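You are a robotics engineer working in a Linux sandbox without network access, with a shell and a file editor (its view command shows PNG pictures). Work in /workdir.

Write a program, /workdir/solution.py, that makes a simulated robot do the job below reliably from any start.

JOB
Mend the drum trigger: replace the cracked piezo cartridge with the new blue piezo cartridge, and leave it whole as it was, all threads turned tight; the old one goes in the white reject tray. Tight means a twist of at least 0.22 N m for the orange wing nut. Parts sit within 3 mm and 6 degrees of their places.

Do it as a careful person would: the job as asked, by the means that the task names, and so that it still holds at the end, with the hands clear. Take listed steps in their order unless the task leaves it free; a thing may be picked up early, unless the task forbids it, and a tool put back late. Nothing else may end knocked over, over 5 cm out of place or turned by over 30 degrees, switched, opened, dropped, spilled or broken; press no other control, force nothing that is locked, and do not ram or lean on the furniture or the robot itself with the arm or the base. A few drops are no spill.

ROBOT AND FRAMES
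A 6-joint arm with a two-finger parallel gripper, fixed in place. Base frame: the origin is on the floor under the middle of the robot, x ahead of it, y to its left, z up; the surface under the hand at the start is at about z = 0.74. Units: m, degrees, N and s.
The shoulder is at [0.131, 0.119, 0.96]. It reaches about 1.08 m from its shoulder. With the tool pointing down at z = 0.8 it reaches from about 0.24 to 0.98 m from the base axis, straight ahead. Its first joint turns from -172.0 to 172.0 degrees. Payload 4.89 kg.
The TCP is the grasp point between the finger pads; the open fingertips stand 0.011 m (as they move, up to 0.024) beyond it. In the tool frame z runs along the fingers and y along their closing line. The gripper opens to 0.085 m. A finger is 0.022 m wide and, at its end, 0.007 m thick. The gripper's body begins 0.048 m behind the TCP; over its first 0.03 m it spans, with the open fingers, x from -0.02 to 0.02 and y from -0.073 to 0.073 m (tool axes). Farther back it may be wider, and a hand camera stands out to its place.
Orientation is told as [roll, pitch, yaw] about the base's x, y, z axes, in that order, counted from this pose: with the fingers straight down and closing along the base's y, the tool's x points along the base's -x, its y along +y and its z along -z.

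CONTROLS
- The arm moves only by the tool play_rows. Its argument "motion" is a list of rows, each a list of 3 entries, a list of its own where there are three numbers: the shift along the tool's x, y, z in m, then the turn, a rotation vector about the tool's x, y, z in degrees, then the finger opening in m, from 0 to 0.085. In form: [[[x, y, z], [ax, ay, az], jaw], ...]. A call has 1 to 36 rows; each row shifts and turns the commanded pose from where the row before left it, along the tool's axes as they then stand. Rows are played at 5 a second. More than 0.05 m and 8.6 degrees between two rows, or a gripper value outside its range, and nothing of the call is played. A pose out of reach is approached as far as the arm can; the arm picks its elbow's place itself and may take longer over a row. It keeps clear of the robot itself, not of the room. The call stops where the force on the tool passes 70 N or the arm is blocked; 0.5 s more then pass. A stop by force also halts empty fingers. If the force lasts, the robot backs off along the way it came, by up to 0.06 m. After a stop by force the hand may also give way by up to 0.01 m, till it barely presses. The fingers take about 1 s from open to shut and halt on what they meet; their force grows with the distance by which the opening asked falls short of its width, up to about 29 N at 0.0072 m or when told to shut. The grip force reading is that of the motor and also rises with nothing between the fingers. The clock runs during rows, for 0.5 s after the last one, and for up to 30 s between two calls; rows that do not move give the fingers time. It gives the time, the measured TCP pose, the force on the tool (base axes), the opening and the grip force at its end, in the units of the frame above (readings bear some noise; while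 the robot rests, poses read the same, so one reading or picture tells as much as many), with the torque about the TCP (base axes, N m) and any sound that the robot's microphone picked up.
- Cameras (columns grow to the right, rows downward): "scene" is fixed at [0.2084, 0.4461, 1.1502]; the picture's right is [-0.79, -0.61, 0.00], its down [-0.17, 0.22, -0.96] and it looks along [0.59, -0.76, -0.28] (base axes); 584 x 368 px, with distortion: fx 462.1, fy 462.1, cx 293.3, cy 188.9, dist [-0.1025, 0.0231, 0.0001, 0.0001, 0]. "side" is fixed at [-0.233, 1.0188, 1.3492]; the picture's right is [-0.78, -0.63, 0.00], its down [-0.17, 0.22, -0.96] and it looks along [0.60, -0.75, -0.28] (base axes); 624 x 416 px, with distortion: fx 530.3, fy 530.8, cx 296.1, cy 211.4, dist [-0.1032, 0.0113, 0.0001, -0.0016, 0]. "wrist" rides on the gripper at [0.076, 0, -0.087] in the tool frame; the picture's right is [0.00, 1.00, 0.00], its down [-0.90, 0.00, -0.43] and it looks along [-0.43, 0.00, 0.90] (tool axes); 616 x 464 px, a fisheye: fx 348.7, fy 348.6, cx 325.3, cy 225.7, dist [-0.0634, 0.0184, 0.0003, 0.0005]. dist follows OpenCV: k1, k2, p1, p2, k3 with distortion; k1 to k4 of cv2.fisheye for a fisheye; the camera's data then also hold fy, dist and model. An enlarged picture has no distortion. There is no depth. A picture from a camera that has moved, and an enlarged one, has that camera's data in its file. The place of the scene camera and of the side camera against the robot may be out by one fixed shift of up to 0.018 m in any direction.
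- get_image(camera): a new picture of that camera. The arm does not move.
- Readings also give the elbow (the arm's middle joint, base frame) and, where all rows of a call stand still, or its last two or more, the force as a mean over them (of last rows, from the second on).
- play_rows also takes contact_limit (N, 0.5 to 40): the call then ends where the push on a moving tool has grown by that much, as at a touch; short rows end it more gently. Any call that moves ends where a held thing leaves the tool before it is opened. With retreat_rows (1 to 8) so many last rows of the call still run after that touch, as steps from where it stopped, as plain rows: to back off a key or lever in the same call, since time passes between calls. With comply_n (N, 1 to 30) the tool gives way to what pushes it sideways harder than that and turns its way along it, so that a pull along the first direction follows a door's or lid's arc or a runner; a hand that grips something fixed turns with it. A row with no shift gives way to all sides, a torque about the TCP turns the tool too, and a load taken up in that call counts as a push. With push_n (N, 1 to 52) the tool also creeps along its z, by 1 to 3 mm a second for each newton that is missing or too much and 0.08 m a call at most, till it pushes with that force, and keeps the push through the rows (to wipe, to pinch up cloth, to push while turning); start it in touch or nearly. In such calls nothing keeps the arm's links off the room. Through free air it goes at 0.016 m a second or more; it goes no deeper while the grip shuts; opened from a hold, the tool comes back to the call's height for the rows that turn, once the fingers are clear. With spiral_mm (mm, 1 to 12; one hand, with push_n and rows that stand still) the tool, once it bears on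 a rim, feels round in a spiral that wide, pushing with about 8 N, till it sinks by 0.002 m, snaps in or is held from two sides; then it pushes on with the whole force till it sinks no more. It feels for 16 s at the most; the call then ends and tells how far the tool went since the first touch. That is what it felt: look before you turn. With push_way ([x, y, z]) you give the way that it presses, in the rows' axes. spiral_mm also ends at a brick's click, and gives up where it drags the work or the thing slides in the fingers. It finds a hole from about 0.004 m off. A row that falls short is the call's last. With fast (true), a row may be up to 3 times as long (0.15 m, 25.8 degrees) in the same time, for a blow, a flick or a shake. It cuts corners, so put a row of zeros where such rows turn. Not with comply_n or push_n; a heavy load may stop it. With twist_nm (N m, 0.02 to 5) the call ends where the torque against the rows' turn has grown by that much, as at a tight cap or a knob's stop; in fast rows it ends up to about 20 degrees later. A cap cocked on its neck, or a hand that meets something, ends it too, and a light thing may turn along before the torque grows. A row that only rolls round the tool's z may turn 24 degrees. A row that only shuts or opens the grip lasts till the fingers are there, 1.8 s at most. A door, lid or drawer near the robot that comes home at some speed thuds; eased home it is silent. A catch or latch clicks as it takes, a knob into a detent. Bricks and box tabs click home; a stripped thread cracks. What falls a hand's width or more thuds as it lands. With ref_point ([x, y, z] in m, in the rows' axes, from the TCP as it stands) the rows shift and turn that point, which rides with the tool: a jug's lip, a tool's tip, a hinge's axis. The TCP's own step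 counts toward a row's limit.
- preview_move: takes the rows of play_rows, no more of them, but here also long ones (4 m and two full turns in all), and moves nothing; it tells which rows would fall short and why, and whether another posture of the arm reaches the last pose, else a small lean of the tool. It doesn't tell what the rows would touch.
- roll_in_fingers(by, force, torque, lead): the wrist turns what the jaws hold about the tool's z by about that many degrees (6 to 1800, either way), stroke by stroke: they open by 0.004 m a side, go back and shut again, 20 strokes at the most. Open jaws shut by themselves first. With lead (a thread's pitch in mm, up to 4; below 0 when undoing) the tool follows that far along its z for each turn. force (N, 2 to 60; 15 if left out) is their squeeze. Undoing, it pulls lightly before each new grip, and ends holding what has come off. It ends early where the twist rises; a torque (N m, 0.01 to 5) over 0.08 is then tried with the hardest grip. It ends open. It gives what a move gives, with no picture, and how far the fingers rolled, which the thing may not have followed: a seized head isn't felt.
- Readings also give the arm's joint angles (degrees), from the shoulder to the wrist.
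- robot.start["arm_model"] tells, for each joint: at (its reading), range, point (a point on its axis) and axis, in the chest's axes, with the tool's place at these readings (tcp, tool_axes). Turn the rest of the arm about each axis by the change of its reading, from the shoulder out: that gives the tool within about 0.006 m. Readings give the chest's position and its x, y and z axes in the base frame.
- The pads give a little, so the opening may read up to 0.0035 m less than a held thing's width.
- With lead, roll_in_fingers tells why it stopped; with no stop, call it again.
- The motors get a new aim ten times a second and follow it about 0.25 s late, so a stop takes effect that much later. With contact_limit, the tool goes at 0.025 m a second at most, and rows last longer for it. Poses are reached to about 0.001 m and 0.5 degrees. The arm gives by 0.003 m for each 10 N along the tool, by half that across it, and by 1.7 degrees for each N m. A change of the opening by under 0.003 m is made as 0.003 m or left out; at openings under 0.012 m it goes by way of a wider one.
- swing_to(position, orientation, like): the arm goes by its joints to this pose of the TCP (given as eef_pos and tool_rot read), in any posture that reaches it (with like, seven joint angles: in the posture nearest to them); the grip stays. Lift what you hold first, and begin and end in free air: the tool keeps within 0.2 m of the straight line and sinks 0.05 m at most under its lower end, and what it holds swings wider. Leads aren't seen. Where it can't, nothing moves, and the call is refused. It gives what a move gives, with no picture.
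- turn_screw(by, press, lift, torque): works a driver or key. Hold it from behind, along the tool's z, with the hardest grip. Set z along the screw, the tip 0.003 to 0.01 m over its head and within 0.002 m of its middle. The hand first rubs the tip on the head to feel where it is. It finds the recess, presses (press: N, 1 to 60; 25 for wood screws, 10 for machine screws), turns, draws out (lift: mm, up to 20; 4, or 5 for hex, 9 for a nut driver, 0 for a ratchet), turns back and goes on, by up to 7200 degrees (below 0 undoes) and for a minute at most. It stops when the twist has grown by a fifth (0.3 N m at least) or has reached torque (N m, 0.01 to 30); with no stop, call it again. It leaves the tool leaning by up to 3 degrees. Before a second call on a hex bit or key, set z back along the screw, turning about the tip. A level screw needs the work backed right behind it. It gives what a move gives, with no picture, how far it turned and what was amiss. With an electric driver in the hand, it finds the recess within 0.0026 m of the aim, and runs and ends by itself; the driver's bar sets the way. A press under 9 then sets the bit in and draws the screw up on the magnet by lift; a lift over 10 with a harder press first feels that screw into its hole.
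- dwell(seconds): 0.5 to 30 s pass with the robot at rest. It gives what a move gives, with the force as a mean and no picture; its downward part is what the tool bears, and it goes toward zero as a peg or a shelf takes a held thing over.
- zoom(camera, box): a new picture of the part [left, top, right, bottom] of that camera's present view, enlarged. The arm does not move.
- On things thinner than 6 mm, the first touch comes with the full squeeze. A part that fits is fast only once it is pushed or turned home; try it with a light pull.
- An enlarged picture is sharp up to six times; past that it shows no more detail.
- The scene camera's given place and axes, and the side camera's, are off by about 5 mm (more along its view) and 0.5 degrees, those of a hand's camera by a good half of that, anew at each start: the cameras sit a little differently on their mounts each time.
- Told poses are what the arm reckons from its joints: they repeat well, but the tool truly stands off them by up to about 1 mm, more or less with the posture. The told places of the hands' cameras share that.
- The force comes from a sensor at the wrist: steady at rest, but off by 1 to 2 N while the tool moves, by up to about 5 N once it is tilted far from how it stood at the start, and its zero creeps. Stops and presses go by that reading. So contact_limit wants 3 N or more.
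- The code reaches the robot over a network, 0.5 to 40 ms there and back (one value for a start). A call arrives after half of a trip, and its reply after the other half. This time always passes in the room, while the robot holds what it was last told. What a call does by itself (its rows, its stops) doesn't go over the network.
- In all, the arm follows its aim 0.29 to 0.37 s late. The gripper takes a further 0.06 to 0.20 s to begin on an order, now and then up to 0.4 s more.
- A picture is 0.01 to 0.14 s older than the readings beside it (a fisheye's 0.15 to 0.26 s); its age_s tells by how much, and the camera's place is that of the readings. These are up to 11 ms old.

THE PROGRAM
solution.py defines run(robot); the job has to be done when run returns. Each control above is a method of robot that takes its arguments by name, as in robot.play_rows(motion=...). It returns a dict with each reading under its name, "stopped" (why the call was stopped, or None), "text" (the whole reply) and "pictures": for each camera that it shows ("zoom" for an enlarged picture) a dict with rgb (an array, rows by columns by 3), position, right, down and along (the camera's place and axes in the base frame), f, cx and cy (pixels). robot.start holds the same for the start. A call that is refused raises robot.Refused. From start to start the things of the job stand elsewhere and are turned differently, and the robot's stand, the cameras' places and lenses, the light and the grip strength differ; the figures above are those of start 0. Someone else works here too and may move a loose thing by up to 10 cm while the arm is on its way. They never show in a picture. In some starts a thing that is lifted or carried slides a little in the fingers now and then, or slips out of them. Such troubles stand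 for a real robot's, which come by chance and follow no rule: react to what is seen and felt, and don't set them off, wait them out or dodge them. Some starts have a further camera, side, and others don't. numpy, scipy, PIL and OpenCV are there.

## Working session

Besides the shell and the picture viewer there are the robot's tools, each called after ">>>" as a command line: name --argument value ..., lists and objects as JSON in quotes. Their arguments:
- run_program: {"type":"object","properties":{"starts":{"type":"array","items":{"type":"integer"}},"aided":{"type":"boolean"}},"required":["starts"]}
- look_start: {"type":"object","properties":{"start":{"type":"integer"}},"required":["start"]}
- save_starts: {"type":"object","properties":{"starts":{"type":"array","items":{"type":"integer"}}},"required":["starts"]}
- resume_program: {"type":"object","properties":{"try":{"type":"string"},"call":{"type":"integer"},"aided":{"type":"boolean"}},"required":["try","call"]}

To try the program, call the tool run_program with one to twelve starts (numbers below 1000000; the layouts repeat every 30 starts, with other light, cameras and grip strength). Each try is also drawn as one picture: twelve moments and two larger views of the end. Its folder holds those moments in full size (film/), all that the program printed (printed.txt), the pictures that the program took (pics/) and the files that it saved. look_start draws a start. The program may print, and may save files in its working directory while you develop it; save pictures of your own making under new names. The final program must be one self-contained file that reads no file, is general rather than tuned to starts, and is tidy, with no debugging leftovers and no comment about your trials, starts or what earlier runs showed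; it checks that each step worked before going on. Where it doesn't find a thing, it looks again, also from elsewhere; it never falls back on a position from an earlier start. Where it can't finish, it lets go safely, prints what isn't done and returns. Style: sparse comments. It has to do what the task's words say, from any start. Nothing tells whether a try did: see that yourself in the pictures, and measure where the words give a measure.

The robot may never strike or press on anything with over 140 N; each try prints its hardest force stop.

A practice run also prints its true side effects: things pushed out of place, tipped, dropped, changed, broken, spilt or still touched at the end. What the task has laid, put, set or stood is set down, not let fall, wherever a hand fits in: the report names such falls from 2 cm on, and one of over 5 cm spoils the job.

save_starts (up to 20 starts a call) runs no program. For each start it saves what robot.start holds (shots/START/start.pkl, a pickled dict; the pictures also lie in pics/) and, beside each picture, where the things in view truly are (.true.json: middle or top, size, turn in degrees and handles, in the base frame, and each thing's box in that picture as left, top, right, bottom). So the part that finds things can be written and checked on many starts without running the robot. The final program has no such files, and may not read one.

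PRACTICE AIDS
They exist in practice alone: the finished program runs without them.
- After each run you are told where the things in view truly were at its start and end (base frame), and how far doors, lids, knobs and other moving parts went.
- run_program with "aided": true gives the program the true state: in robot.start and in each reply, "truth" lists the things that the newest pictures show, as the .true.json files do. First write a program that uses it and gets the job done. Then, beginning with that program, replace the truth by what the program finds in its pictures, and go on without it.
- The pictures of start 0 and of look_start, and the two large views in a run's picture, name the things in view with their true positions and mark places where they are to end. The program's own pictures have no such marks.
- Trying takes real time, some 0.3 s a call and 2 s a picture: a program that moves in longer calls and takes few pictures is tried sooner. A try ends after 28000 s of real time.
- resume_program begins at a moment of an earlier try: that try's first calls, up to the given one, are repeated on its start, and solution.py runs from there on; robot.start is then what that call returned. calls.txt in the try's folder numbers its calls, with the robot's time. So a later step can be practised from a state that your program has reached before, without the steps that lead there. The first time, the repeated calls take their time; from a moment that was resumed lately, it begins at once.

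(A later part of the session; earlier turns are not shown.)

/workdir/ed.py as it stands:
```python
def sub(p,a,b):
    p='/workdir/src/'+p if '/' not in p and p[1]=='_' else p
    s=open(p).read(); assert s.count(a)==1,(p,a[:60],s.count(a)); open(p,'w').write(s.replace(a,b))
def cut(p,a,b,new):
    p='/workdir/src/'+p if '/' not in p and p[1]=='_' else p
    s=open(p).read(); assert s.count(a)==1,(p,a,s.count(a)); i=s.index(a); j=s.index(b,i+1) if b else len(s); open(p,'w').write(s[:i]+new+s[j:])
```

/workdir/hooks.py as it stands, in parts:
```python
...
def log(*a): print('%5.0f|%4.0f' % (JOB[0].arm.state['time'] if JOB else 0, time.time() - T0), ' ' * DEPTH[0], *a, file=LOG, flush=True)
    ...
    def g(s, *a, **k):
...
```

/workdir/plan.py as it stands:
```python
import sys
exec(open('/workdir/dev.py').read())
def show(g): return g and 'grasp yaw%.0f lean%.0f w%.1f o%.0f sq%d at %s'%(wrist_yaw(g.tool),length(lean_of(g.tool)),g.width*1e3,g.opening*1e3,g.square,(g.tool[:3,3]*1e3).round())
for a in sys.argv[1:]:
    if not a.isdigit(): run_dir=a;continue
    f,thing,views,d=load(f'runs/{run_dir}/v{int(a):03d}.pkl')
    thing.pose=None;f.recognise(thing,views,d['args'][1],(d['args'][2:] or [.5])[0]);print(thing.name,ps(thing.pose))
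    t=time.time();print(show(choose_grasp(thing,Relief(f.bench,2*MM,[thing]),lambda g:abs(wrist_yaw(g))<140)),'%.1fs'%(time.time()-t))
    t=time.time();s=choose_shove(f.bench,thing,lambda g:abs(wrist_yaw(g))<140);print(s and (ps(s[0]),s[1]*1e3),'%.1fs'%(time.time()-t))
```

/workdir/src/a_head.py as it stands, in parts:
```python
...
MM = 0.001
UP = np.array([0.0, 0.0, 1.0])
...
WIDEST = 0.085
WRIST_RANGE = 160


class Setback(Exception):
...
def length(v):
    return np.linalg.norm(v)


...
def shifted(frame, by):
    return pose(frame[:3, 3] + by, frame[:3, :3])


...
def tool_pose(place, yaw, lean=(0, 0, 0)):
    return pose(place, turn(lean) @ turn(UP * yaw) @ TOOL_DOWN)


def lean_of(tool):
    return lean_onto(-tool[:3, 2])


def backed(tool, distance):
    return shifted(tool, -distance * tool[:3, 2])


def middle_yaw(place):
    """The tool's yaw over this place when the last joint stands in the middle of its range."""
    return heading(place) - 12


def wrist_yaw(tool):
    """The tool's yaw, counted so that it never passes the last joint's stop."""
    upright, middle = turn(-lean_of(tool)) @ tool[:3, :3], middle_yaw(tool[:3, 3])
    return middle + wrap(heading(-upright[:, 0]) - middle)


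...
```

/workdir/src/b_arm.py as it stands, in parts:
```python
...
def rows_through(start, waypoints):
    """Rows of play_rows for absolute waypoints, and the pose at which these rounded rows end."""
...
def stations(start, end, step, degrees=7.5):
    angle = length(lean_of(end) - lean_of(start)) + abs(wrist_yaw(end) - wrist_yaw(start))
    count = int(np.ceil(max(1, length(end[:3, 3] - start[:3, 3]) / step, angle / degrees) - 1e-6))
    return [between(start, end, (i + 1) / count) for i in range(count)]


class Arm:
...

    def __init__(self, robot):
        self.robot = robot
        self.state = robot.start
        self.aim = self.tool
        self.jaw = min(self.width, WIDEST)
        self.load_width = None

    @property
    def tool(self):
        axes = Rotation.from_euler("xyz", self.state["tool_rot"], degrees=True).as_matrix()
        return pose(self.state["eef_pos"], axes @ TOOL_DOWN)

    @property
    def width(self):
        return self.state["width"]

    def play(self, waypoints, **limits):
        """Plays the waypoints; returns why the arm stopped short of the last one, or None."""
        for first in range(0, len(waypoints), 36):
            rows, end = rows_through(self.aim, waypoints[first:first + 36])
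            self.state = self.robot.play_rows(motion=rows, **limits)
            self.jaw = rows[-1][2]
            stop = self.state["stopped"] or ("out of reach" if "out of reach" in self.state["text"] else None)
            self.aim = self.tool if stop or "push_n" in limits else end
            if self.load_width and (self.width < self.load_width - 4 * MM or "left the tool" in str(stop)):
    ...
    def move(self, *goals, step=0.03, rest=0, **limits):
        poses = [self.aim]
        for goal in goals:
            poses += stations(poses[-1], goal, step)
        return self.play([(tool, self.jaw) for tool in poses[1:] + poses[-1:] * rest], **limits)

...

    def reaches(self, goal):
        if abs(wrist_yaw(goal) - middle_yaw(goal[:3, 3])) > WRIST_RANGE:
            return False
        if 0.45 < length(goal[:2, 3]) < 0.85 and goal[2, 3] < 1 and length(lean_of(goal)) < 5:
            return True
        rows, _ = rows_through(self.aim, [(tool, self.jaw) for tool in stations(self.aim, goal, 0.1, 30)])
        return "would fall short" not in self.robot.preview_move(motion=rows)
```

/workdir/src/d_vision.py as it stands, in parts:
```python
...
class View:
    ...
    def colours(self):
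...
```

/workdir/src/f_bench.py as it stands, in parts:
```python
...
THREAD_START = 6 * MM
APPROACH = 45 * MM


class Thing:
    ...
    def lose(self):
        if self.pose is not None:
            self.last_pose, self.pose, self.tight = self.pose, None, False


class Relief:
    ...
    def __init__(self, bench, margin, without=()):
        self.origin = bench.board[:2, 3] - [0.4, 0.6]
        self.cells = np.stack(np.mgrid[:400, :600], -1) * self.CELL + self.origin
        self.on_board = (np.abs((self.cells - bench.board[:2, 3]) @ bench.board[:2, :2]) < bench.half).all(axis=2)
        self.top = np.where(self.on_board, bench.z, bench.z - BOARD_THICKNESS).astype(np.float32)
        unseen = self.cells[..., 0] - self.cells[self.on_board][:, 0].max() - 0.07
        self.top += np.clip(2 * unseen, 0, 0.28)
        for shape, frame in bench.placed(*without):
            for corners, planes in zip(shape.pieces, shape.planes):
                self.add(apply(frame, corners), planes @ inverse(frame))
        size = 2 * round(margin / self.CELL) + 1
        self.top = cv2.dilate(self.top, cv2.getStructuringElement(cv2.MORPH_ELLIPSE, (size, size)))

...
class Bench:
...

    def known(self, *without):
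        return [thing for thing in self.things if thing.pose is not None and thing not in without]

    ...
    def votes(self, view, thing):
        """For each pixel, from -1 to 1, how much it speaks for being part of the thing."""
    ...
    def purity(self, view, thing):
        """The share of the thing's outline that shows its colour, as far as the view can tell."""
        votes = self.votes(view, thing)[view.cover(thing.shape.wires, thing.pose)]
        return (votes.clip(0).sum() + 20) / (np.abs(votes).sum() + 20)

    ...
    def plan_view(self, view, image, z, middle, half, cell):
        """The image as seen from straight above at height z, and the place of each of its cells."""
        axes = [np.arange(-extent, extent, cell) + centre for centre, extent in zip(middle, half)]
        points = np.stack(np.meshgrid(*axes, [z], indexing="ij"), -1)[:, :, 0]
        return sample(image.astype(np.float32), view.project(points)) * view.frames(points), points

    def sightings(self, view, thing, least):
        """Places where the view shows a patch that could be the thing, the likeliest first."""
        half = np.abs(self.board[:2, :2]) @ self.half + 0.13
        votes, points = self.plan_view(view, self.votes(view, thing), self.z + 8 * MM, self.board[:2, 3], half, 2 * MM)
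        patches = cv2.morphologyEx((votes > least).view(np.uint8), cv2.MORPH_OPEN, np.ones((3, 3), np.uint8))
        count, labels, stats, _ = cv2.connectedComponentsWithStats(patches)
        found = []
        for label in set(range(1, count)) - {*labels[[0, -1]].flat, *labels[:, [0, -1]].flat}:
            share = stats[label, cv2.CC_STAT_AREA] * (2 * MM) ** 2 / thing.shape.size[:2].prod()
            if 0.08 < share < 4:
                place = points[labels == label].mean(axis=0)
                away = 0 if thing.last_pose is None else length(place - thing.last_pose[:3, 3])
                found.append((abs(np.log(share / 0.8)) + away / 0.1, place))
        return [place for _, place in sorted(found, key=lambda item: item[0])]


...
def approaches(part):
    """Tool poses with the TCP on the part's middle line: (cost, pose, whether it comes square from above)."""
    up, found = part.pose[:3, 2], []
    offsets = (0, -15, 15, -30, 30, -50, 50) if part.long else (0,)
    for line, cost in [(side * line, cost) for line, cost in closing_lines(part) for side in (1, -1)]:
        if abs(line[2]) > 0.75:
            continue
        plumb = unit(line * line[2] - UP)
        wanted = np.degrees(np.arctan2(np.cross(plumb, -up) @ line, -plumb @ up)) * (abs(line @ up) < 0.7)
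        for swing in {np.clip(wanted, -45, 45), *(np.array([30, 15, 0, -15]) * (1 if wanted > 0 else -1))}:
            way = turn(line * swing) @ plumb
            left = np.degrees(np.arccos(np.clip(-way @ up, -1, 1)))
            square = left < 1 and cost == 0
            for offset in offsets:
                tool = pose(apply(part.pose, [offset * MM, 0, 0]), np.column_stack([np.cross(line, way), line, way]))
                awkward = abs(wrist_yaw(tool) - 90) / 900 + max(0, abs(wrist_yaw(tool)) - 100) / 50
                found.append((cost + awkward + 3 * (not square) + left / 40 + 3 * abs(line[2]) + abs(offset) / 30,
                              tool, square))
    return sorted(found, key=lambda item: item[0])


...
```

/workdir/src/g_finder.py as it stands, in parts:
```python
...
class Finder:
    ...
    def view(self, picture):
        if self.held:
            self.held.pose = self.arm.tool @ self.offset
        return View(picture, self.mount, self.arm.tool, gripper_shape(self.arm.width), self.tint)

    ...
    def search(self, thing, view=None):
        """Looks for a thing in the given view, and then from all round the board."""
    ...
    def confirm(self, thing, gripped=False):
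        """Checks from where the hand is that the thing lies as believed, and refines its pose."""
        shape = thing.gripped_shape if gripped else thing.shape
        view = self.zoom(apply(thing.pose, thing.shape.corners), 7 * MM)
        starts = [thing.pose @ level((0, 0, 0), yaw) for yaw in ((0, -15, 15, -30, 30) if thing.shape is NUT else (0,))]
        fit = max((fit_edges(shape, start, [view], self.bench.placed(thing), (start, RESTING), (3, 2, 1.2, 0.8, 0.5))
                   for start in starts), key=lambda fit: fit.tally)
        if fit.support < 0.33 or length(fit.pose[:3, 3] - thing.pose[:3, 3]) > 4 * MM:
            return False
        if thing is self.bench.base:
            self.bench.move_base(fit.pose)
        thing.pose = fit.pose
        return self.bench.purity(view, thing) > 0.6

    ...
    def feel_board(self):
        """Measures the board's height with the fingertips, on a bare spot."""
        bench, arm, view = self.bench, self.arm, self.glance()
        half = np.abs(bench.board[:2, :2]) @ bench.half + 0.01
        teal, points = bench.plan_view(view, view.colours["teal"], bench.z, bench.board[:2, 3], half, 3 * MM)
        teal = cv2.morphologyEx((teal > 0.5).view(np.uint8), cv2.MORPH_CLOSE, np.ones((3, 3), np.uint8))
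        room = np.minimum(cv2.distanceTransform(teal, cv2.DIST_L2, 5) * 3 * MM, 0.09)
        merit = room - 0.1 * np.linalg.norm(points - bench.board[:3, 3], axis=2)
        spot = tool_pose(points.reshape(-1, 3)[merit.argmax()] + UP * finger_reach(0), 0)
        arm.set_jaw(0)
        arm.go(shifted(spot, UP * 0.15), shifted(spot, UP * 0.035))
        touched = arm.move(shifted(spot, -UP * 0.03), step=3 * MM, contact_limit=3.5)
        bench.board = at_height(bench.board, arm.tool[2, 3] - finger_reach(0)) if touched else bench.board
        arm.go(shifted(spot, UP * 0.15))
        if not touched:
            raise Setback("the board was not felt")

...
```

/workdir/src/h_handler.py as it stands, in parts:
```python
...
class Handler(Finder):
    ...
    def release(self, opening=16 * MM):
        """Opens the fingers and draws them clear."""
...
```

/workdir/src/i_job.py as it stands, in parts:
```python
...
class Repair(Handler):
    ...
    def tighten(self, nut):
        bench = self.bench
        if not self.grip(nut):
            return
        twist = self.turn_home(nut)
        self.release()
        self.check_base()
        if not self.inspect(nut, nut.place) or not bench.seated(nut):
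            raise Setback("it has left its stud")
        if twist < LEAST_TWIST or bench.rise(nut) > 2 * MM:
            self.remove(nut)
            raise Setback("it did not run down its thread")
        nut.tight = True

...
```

View /workdir/runs/019_start1801/film.png

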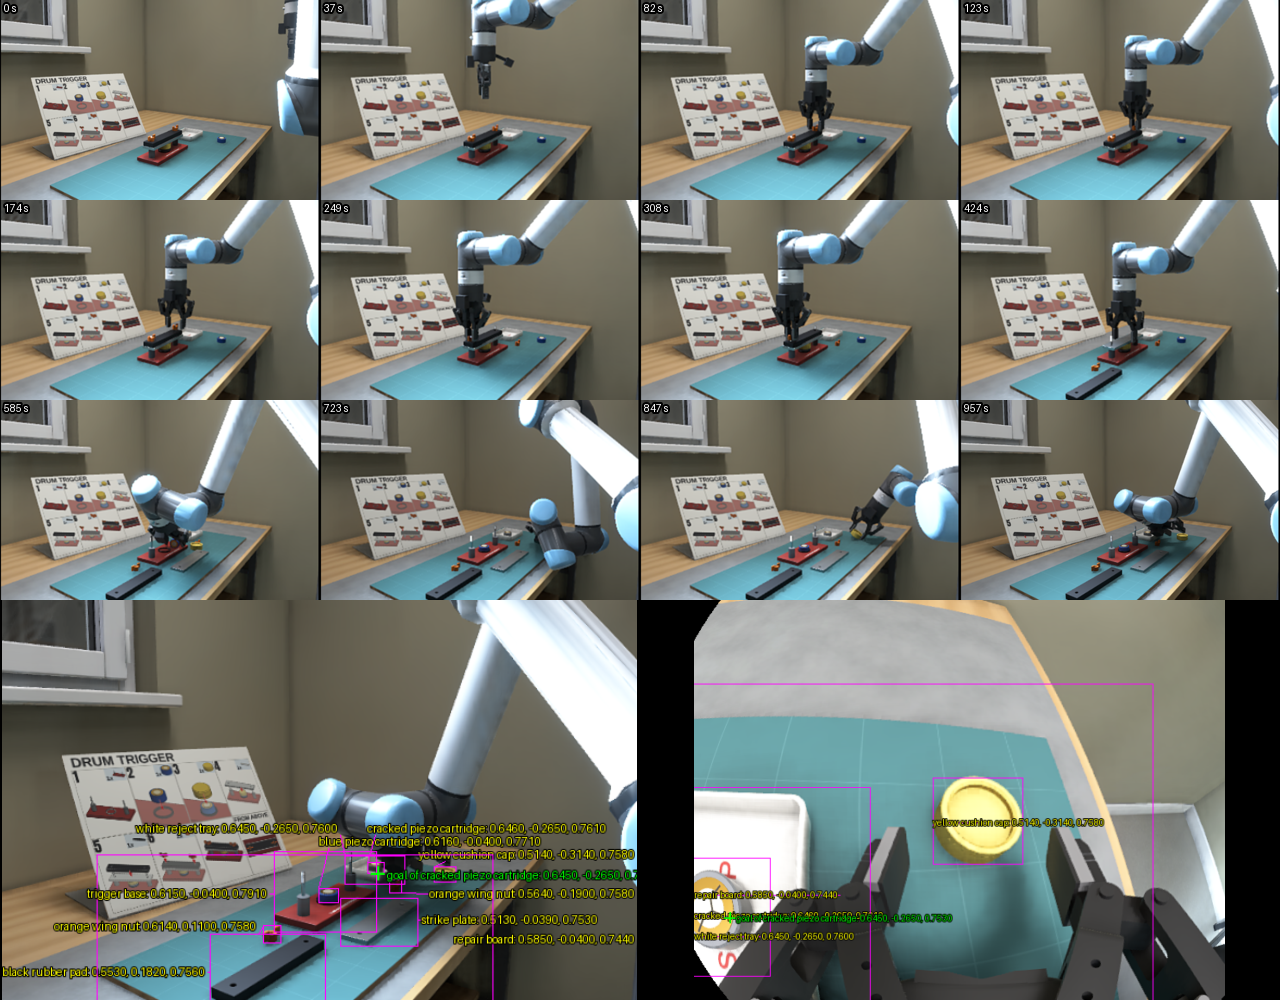

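```bash
cd /workdir && python3 - <<'E'
from ed import *
cut('b_arm.py','    def reaches(self, goal):',None,'''    def reaches(self, goal):
        """Whether the arm gets to goal; for a leaning tool, also away from it again."""
        upright = length(lean_of(goal)) < 5
        if abs(wrist_yaw(goal) - middle_yaw(goal[:3, 3])) > WRIST_RANGE:
            return False
        if upright and 0.45 < length(goal[:2, 3]) < 0.85 and goal[2, 3] < 1:
            return True
        path = stations(self.aim, goal, 0.1, 30)
        if not upright:
            path += [backed(goal, APPROACH), shifted(backed(goal, APPROACH), UP * 0.08), shifted(goal, UP * 0.08)]
        rows, _ = rows_through(self.aim, [(tool, self.jaw) for tool in path])
        return "would fall short" not in self.robot.preview_move(motion=rows)


''')
sub('f_bench.py','APPROACH = 45 * MM\n','')
sub('a_head.py','WRIST_RANGE = 160\n','WRIST_RANGE = 160\nAPPROACH = 45 * MM\n')
sub('f_bench.py','''                found.append((cost + awkward + 3 * (not square) + left / 40 + 3 * abs(line[2]) + abs(offset) / 30,
                              tool, square))''','''                askew = 3 * (not square) + np.interp(left, [0, 135, 150, 165], [0, 3.4, 5, 12]) + 3 * abs(line[2])
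                found.append((cost + awkward + askew + abs(offset) / 30, tool, square))''')
sub('g_finder.py','self.bench.purity(view, thing) > 0.6','self.bench.purity(view, thing) > 0.45')
sub('i_job.py','''        self.release()
        if part:
            part.lose()
''','''        self.release()
        if length(lean_of(arm.aim)) > 10:
            arm.move(tool_pose(arm.aim[:3, 3] + UP * 0.1, wrist_yaw(arm.aim)), step=5 * MM, contact_limit=12)
        if part:
            part.lose()
''')
sub('f_bench.py','''            if 0.08 < share < 4:
                place = points[labels == label].mean(axis=0)
''','''            place = points[labels == label].mean(axis=0)
            if 0.08 < share < 4 and place[0] < self.back + 0.06:
''')
sub('f_bench.py','''    def known(self, *without):''','''    @property
    def extent(self):
        """Half of the board's size along x and y."""
        return np.abs(self.board[:2, :2]) @ self.half

    @property
    def back(self):
        return self.board[0, 3] + self.extent[0]

    def known(self, *without):''')
sub('f_bench.py','half = np.abs(self.board[:2, :2]) @ self.half + 0.13\n        votes, points = self.plan_view(view, self.votes(view, thing), self.z + 8 * MM, self.board[:2, 3], half, 2 * MM)','votes, points = self.plan_view(view, self.votes(view, thing), self.z + 8 * MM, self.board[:2, 3],\n                                       self.extent + 0.13, 2 * MM)')
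sub('f_bench.py','self.cells[..., 0] - self.cells[self.on_board][:, 0].max() - 0.07','self.cells[..., 0] - bench.back - 0.07')
sub('g_finder.py','''        half = np.abs(bench.board[:2, :2]) @ bench.half + 0.01
        teal, points = bench.plan_view(view, view.colours["teal"], bench.z, bench.board[:2, 3], half, 3 * MM)''','''        teal, points = bench.plan_view(view, view.colours["teal"], bench.z, bench.board[:2, 3], bench.extent + 0.01, 3 * MM)''')
E
python3 plan.py 019_start1801 93 019_start1027 127 133 019_start1514 114; grep -h -c "slipped out" runs/01[89]*/printed.txt | tr '\n' ' '; sed -n 1,400p runs/019_start1803/log.txt | grep -A1 "STAGED\|inspect cap\|inspect new" | grep -v "search\|^--" | cut -c1-130 | head -30
```

```text
cushion cap [ 533.9 -285.7  757.9] tilt 179.7 yaw 9.3
grasp yaw90 lean45 w44.4 o64 sq0 at [ 534. -270.  774.] 0.3s
('[ 494.2 -292.2  775.1] tilt 180.0 yaw -80.7', array([24.67,  4.06,  0.  ])) 0.4s
cushion cap [ 618.2 -338.3  758.7] tilt 179.1 yaw -75.4
grasp yaw-30 lean45 w44.4 o64 sq0 at [ 631. -346.  774.] 0.2s
('[ 608.  -299.3  775.5] tilt 180.0 yaw -165.4', array([  6.32, -24.19,   0.  ])) 0.3s
cushion cap [ 619.9 -356.7  759.1] tilt 179.8 yaw -48.5
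grasp yaw90 lean45 w44.3 o64 sq0 at [ 620. -342.  774.] 0.2s
('[ 593.3 -326.6  775.5] tilt 180.0 yaw -138.5', array([ 16.56, -18.73,   0.  ])) 0.2s
first wing nut [710.   77.5 756.6] tilt 89.7 yaw -167.2
grasp yaw103 lean15 w35.6 o56 sq0 at [709.  82. 774.] 0.1s
('[743.1  93.1 774.6] tilt 180.0 yaw 102.8', array([-24.38,  -5.55,   0.  ])) 0.1s
0 0 0 0 0 0 0 0 0 0 0 0 0 0 0 0 0 0 0 0 0    70|  58    > inspect new [ 552 -196  756] 0.50 = True #4 sup 0.99 0.99 0.99 0.98 [550.2 -204.5 756.7] t0.0 y21.6
  461| 368    STAGED DROP cap row 3 of 19 [689.7 -124.5 865.3] t180.0 y-89.5
  468| 372   !! set_down Slipped('staged')
  489| 388    > inspect cap [ 658 -102  756] 0.50 = True #34 sup 0.85 1.0 1.0 0.99 [657.0 -101.3 764.2] t155.5 y30.7
  537| 422    > inspect cap [ 590 -262  756] 0.50 = True #40 sup 0.88 1.0 1.0 1.0 [591.3 -254.1 770.5] t90.3 y178.2
  594| 461    STAGED DROP new row 8 of 17 [655.2 -129.8 804.1] t179.9 y-89.8
  602| 465   !! seat Slipped('staged')
  625| 480    > inspect new [ 649 -151  756] 0.50 = True #52 sup 0.99 0.96 0.97 1.0 [656.0 -161.8 756.7] t0.0 y55.9
  757| 591    > inspect cap [ 592 -261  756] 0.50 = True #70 sup 1.00 1.0 1.0 1.0 [593.6 -260.0 757.2] t0.0 y-175.7
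```

```bash
cd /workdir && python3 - <<'E'
import re,glob
for part in ('new','cap','plate','pad','first','second'):
    print('==',part)
    for p in sorted(glob.glob('runs/01[89]_start*/log.txt')):
        if part not in('new','cap') and len(p)>28: continue
        L=open(p).read().split('\n')
        for i,l in enumerate(L):
            if l.endswith('seat '+part):
                out=[];goal=None
                for m in L[i+1:i+14]:
                    if 'take_stock' in m or '!!' in m: break
                    s=re.search(r"stop \{(.*?)\} (.*?) at \[(.*?)\].*goal \[(.*?)\] F \[(.*?)\]",m)
                    if s:
                        at=[float(x) for x in s[3].split()];g=[float(x) for x in s[4].split()];F=s[5].split(',')
                        if 'contact' in s[1]: goal=g[:2]+[g[2]+3]
                        if goal is None: continue
                        out.append(('S' if 'push' in s[1] else 'C')+'(%.1f %.1f %.1f F%s)'%(at[0]-goal[0],at[1]-goal[1],at[2]-goal[2],F[2].strip())+(('sank' if 'sank' in s[2] else s[2][18:] or 'timeout') if 'push' in s[1] else ''))
                    c=re.search(r'confirm %s = (\w+) #\d+ sup (\S+)'%part,m)
                    if c: out.append(c[1][0]+c[2])
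                if out: print(p[7:-8].replace('_start','/'),*out)
E
```

```text
== new
8/1 C(-0.2 -0.1 0.8 F-0.6) T1.00
8/1027 C(0.3 0.1 2.3 F-1.7) S(0.1 0.0 0.4 F3.5)timeout T1.00
8/1029 C(-1.1 0.4 1.0 F0.2) T1.00
8/1506 C(-0.2 0.1 0.0 F0.2) T1.00
8/1510 C(-1.2 0.3 0.5 F0.7) T1.00
8/1513 C(-1.2 0.5 2.5 F0.4) S(-0.5 1.9 0.0 F1.8)sank T1.00
8/1514 C(-1.7 -0.5 0.0 F1.1) T1.00
8/3 C(0.5 0.6 0.4 F1.7) T1.00
8/4 C(1.0 -0.8 0.1 F-0.3) T1.00
9/1025 C(0.0 -0.5 2.1 F-0.3) S(0.2 -2.3 0.6 F-0.3)sank T1.00
9/1027 C(-0.1 0.0 1.2 F-0.3) T1.00
9/1506 C(0.4 -0.2 0.7 F0.0) T1.00
9/1514 C(0.8 0.5 2.9 F0.4) S(-0.7 0.7 0.5 F1.1)sank T1.00
9/1801 C(0.4 0.2 0.6 F1.3) T1.00
9/1803 C(0.7 2.5 2.2 F0.0) S(1.7 3.0 1.5 F8.1)timeout T1.00
9/1811 C(-0.2 -0.3 0.6 F0.8) T1.00
9/2 C(0.3 -0.5 0.8 F0.6) T1.00
9/5 C(-0.4 -0.6 1.9 F0.3) T1.00
9/7 C(0.0 0.6 1.6 F-0.9) T1.00
9/9 C(-1.0 0.0 0.8 F0.2) T1.00
== cap
8/1 C(-0.1 -0.1 0.3 F-0.2) T1.00
8/1027 C(-0.9 1.0 0.4 F-0.1) T1.00
8/1029 C(0.6 -0.2 0.8 F1.1) T1.00
8/1506 C(-0.4 0.0 0.0 F1.0) T1.00
8/1510 C(-0.6 0.2 0.2 F0.7) T1.00
8/1513 C(0.4 0.1 -0.1 F1.9) T1.00
8/1514 C(-0.2 0.6 2.0 F0.7) T1.00
8/3 C(0.7 -0.2 -0.3 F1.4) T1.00
8/4 C(-0.1 -0.1 0.4 F0.3) T1.00
9/1025 C(0.5 -0.2 0.3 F0.7) T1.00
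9/1027 C(-0.1 0.0 -0.1 F0.1) T1.00
9/1506 C(-0.2 0.1 -0.2 F0.6) T1.00
9/1514 C(-0.3 -0.1 -0.1 F1.5) T1.00
9/1803 C(-0.5 0.6 -0.3 F0.2) T1.00
9/1811 C(0.3 0.3 -0.1 F0.9) T1.00
9/2 C(-0.5 0.7 1.3 F0.1) T1.00
9/5 C(0.3 0.1 0.3 F0.6) T1.00
9/7 C(0.3 -0.3 0.0 F1.0) T1.00
9/9 C(-0.4 -0.5 0.1 F0.7) T1.00
== plate
8/1 C(0.0 0.0 19.8 F-3.1) S(0.2 0.5 -0.1 F1.3)sank T0.97
8/1029 C(0.3 -0.3 0.3 F-1.6) T0.97
8/1510 C(0.3 -0.7 0.7 F-2.4) T0.98
8/1513 C(-0.2 -0.1 20.9 F-1.5) S(-1.0 -0.5 0.0 F0.8)sank T1.00
8/1514 C(0.5 -0.7 0.2 F0.6) T0.96
8/3 C(-0.3 -0.2 21.3 F1.6) S(-0.6 0.5 0.1 F1.8)sank T0.94
8/4 C(0.1 -0.3 0.4 F-1.5) T0.90
9/1025 C(0.3 0.4 0.6 F-1.8) T0.86
9/1506 C(0.2 0.3 0.1 F-1.5) T0.94
9/1514 C(0.7 -0.2 0.1 F1.1) T0.87
9/1803 C(0.0 0.4 -0.1 F-0.5) T0.97
9/1811 C(-0.3 0.3 21.1 F-1.8) S(-3.6 -1.0 -1.1 F2.5)timeout F0.31
9/2 C(0.2 -0.3 0.3 F-0.1) T0.99
9/5 C(0.0 0.0 0.2 F0.1) T0.86
9/7 C(-0.3 -0.2 1.0 F-1.5) T0.92
9/9 C(0.2 -0.1 3.6 F-1.6) T0.98
== pad
8/1 C(-0.9 0.2 30.7 F-0.9) S(-1.1 0.5 12.7 F-0.6)sank C(0.1 0.3 31.1 F-0.8) S(-1.2 0.5 14.0 F-1.4)sank C(0.5 0.2 31.1 F-1.2) S(-0.8 0.9 13.1 F-0.8)sank
8/1 C(-0.2 0.3 30.6 F-0.9) S(0.1 1.2 -0.4 F0.6)sank T0.70
8/1029 C(-0.7 -0.5 12.2 F-1.5) S(-1.2 -0.5 -0.8 F0.7)sank T0.97
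8/1510 C(0.2 0.3 12.6 F-1.9) S(-3.6 1.3 -1.2 F-0.2)sank T0.47
8/1513 C(0.0 -0.1 30.0 F-1.3) S(-0.4 -0.5 -0.2 F1.2)sank T0.89
8/1514 C(0.0 0.3 -0.3 F-0.2) T0.76
8/3 C(-0.4 -0.6 -0.7 F1.9) T0.83
8/4 C(-0.5 0.4 29.8 F-0.6) S(-1.7 -1.3 -0.2 F0.6)sank T0.87
9/1025 C(-0.8 -0.2 0.2 F0.0) T0.99
9/1506 C(-0.6 0.3 0.1 F0.0) T0.93
9/1514 C(0.5 0.7 12.7 F-0.2) S(0.2 1.1 -0.5 F3.0)timeout T0.78
9/1803 C(0.1 -0.1 12.6 F-1.5) S(-1.0 0.1 0.0 F0.2)sank T0.91
9/1811 C(-0.1 -0.2 29.3 F-0.6) S(-1.2 -1.3 -1.2 F0.9)sank T0.80
9/2 C(0.1 -0.1 13.0 F0.0) S(-0.7 -1.0 0.3 F1.3)sank T0.79
9/5 C(-0.1 0.1 0.3 F0.6) T0.98
9/7 C(0.5 -0.1 -0.3 F-1.0) T0.93
9/9 C(0.1 0.3 0.1 F-1.6) T0.72
== first
8/1 C(0.4 0.4 -0.1 F-0.5) T0.92
8/1029 C(-0.1 -0.1 0.0 F0.5) T1.00
8/1510 C(-0.4 -0.2 9.1 F-0.4) S(-0.8 0.9 -0.7 F0.4)sank T0.98
8/1513 C(-0.3 0.5 -0.2 F1.6) T0.97
8/1514 C(-0.2 -0.2 0.2 F0.5) T0.97
8/3 C(1.2 -0.1 9.2 F1.4) S(0.6 1.1 -0.7 F1.9)sank T0.97
8/4 C(0.9 0.8 -0.2 F0.1) T0.98
9/1025 C(-0.2 0.9 -0.6 F-0.7) T0.98
9/1506 C(0.4 0.0 8.7 F0.7) S(-0.1 1.0 -1.1 F0.9)sank T0.94
9/1514 C(-0.1 -0.7 9.2 F0.4) S(-0.9 -0.1 -0.2 F1.3)sank T1.00
9/1803 C(-0.1 0.9 -0.2 F-0.7) T0.98
9/1811 C(0.2 0.5 8.7 F-0.2) S(-0.6 0.4 -0.2 F1.6)sank T0.98
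9/2 C(0.4 0.7 0.1 F0.6) T1.00
9/5 C(0.0 0.2 -0.9 F0.5) T0.98
9/7 C(0.1 0.2 10.6 F-0.2) S(-0.6 1.3 0.6 F1.2)sank T1.00
9/9 C(-0.1 0.6 9.7 F-0.5) S(-0.3 1.7 -0.3 F1.0)sank T0.94
== second
8/1 C(2.0 -0.1 9.4 F-0.3) S(1.8 0.4 0.0 F-0.4)sank T0.94
8/1029 C(-0.1 0.6 -0.2 F0.1) T0.97
8/1510 C(0.1 -0.5 0.1 F0.1) T1.00
8/1513 C(0.7 -0.3 -0.3 F1.4) T0.97
8/1514 C(-0.1 0.0 -0.8 F-0.1) T1.00
8/3 C(0.9 0.7 -1.1 F1.7) T0.92
8/4 C(0.8 0.4 -0.1 F0.2) T0.98
9/1025 C(1.0 -0.9 8.9 F0.3) S(0.8 -0.2 -0.9 F-0.2)sank T0.98
9/1506 C(0.4 0.3 9.3 F0.1) S(0.4 1.7 -0.7 F0.5)sank T1.00
9/1514 C(-0.2 0.3 9.3 F0.4) S(0.1 0.9 -0.3 F0.7)sank T1.00
9/1803 C(-0.2 -0.7 8.7 F-0.9) S(-0.1 -0.4 -0.7 F0.3)sank T0.98
9/1811 C(-0.2 0.1 0.3 F0.5) T0.95
9/2 C(0.9 0.6 8.8 F0.4) S(0.6 1.2 -0.6 F1.3)sank T1.00
9/5 C(0.6 1.2 -0.6 F0.1) T0.92
9/7 C(1.6 0.1 9.4 F0.4) S(1.6 1.2 -0.2 F0.6)sank T1.00
9/9 C(2.0 -0.1 9.2 F-0.4) S(1.7 1.1 -0.8 F0.3)sank T0.92
```

```bash
cd /workdir && ls && wc -l src/*.py && cat build.sh && cat src/a_head.py src/b_arm.py
```

```text
__pycache__
aided.py
build.sh
chaos.py
dev.py
ed.py
exp.py
exp2.py
hooks.py
lg.sh
lint.py
mont.py
pics
plan.py
raw.py
reg.py
resume.txt
rp.py
runs
shots
solution.py
src
src_v017
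start0
t1.py
t2.py
t3.py
t4.py
t5.py
t6.py
tools_list.py
tools_list2.py
v
xlib.py
  133 src/a_head.py
  104 src/b_arm.py
  129 src/c_shapes.py
  198 src/d_vision.py
   65 src/e_outline.py
  354 src/f_bench.py
  250 src/g_finder.py
  236 src/h_handler.py
  194 src/i_job.py
 1663 total
#!/bin/bash
cd /workdir; cat src/[a-z]_*.py > solution.py
if [ "$1" != final ]; then cat hooks.py "$@" >> solution.py; fi
python3 -m py_compile solution.py && wc -l solution.py
"""Replaces the cracked piezo cartridge of a drum trigger, guided by the wrist camera and by touch."""
from collections import Counter, namedtuple
from copy import copy
from functools import cached_property, lru_cache
from itertools import product

import cv2
import numpy as np
from scipy.optimize import minimize
from scipy.spatial import ConvexHull
from scipy.spatial.transform import Rotation

MM = 0.001
UP = np.array([0.0, 0.0, 1.0])
TOOL_DOWN = np.diag([-1.0, 1.0, -1.0])
TABLE_GUESS = 0.74
WIDEST = 0.085
WRIST_RANGE = 160
APPROACH = 45 * MM


class Setback(Exception):
    """A step went wrong and may be tried again."""


class Slipped(Setback):
    """The held part has left the fingers."""


class Blocked(Setback):
    """The hand has met something on its way."""


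# ---------------------------------------------------------------- poses

def length(v):
    return np.linalg.norm(v)


def unit(v):
    v = np.asarray(v, float)
    return v / np.maximum(np.linalg.norm(v, axis=-1, keepdims=True), 1e-12)


def turn(vector):
    """Rotation matrix of a rotation vector in degrees."""
    return cv2.Rodrigues(np.radians(np.asarray(vector, float)))[0]


def turn_vector(matrix):
    return Rotation.from_matrix(matrix).as_rotvec(degrees=True)


def pose(place=(0, 0, 0), axes=None):
    out = np.eye(4)
    out[:3, 3] = place
    if axes is not None:
        out[:3, :3] = axes
    return out


def inverse(frame):
    return pose(-frame[:3, 3] @ frame[:3, :3], frame[:3, :3].T)


def apply(frame, points):
    return np.asarray(points) @ frame[:3, :3].T + frame[:3, 3]


def shifted(frame, by):
    return pose(frame[:3, 3] + by, frame[:3, :3])


def at_height(frame, z):
    return shifted(frame, UP * (z - frame[2, 3]))


def lean_onto(axis):
    """The shortest rotation vector that takes the vertical onto axis."""
    return unit(np.cross(UP, axis) + [0, 1e-9, 0]) * np.degrees(np.arccos(np.clip(axis[2], -1, 1)))


def tilt_of(frame):
    return np.degrees(np.arccos(np.clip(frame[2, 2], -1, 1)))


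def heading(vector):
    return np.degrees(np.arctan2(vector[1], vector[0]))


def wrap(angle, period=360.0):
    return (angle + period / 2) % period - period / 2


def level(place, yaw=0.0):
    return pose(place, turn(UP * yaw))


def tool_pose(place, yaw, lean=(0, 0, 0)):
    return pose(place, turn(lean) @ turn(UP * yaw) @ TOOL_DOWN)


def lean_of(tool):
    return lean_onto(-tool[:3, 2])


def backed(tool, distance):
    return shifted(tool, -distance * tool[:3, 2])


def middle_yaw(place):
    """The tool's yaw over this place when the last joint stands in the middle of its range."""
    return heading(place) - 12


def wrist_yaw(tool):
    """The tool's yaw, counted so that it never passes the last joint's stop."""
    upright, middle = turn(-lean_of(tool)) @ tool[:3, :3], middle_yaw(tool[:3, 3])
    return middle + wrap(heading(-upright[:, 0]) - middle)


def between(start, end, share):
    yaw = wrist_yaw(start) * (1 - share) + wrist_yaw(end) * share
    lean = lean_of(start) * (1 - share) + lean_of(end) * share
    return tool_pose(start[:3, 3] * (1 - share) + end[:3, 3] * share, yaw, lean)


def finger_reach(opening):
    """How far the fingertips stand beyond the TCP."""
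    return np.interp(opening, np.array([16, 30, 40, 50, 65, 85]) * MM,
                     np.array([23.9, 23.2, 21.9, 20.6, 17.4, 10.6]) * MM)


# ---------------------------------------------------------------- arm

def rows_through(start, waypoints):
    """Rows of play_rows for absolute waypoints, and the pose at which these rounded rows end."""
    rows = []
    for goal, jaw in waypoints:
        move = inverse(start) @ goal
        shift, spin = np.round(move[:3, 3], 4), np.round(turn_vector(move[:3, :3]), 1)
        rows.append([shift.tolist(), spin.tolist(), round(float(jaw), 4)])
        start = start @ pose(shift, turn(spin))
    return rows, start


def stations(start, end, step, degrees=7.5):
    angle = length(lean_of(end) - lean_of(start)) + abs(wrist_yaw(end) - wrist_yaw(start))
    count = int(np.ceil(max(1, length(end[:3, 3] - start[:3, 3]) / step, angle / degrees) - 1e-6))
    return [between(start, end, (i + 1) / count) for i in range(count)]


class Arm:
    """Moves the tool to absolute poses and keeps track of the commanded one."""

    def __init__(self, robot):
        self.robot = robot
        self.state = robot.start
        self.aim = self.tool
        self.jaw = min(self.width, WIDEST)
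        self.load_width = None

    @property
    def tool(self):
        axes = Rotation.from_euler("xyz", self.state["tool_rot"], degrees=True).as_matrix()
        return pose(self.state["eef_pos"], axes @ TOOL_DOWN)

    @property
    def width(self):
        return self.state["width"]

    def play(self, waypoints, **limits):
        """Plays the waypoints; returns why the arm stopped short of the last one, or None."""
        for first in range(0, len(waypoints), 36):
            rows, end = rows_through(self.aim, waypoints[first:first + 36])
            self.state = self.robot.play_rows(motion=rows, **limits)
            self.jaw = rows[-1][2]
            stop = self.state["stopped"] or ("out of reach" if "out of reach" in self.state["text"] else None)
            self.aim = self.tool if stop or "push_n" in limits else end
            if self.load_width and (self.width < self.load_width - 4 * MM or "left the tool" in str(stop)):
                raise Slipped("it slipped out of the fingers")
            if stop:
                return stop
        return None

    def move(self, *goals, step=0.03, rest=0, **limits):
        poses = [self.aim]
        for goal in goals:
            poses += stations(poses[-1], goal, step)
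        return self.play([(tool, self.jaw) for tool in poses[1:] + poses[-1:] * rest], **limits)

    def go(self, *goals, **options):
        """A move that has to arrive."""
        if self.move(*goals, **options):
            raise Blocked("the hand did not arrive")

    def roll(self, degrees, rise, pace, **limits):
        """Turns the tool about its own axis, counted like yaw."""
        count = max(1, int(np.ceil(abs(degrees) / pace)))
        steps = [pose(-UP * rise * share, turn(-UP * degrees * share)) for share in np.arange(1, count + 1) / count]
        return self.play([(self.aim @ step, self.jaw) for step in steps], **limits)

    def set_jaw(self, jaw):
        if abs(jaw - self.jaw) > 0.1 * MM:
            self.play([(self.aim, jaw)])

    def settle(self, goal, within=0.45 * MM, **limits):
        """Goes to goal and takes out most of the error that the joints leave."""
        self.go(goal, step=0.01, rest=2, **limits)
        for _ in range(3):
            miss = goal[:3, 3] - self.tool[:3, 3]
            if length(miss[:2]) < within:
                break
            self.go(shifted(self.aim, 0.7 * miss * [1, 1, 0]), rest=2, **limits)

    def twist(self):
        """The torque about the vertical at rest, as a mean of several readings."""
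        readings = []
        for _ in range(5):
            self.state = self.robot.dwell(seconds=0.5)
            readings.append(self.state["wrist_torque"][2])
        return np.mean(readings)

    def reaches(self, goal):
        """Whether the arm gets to goal; for a leaning tool, also away from it again."""
        upright = length(lean_of(goal)) < 5
        if abs(wrist_yaw(goal) - middle_yaw(goal[:3, 3])) > WRIST_RANGE:
            return False
        if upright and 0.45 < length(goal[:2, 3]) < 0.85 and goal[2, 3] < 1:
            return True
        path = stations(self.aim, goal, 0.1, 30)
        if not upright:
            path += [backed(goal, APPROACH), shifted(backed(goal, APPROACH), UP * 0.08), shifted(goal, UP * 0.08)]
        rows, _ = rows_through(self.aim, [(tool, self.jaw) for tool in path])
        return "would fall short" not in self.robot.preview_move(motion=rows)
```

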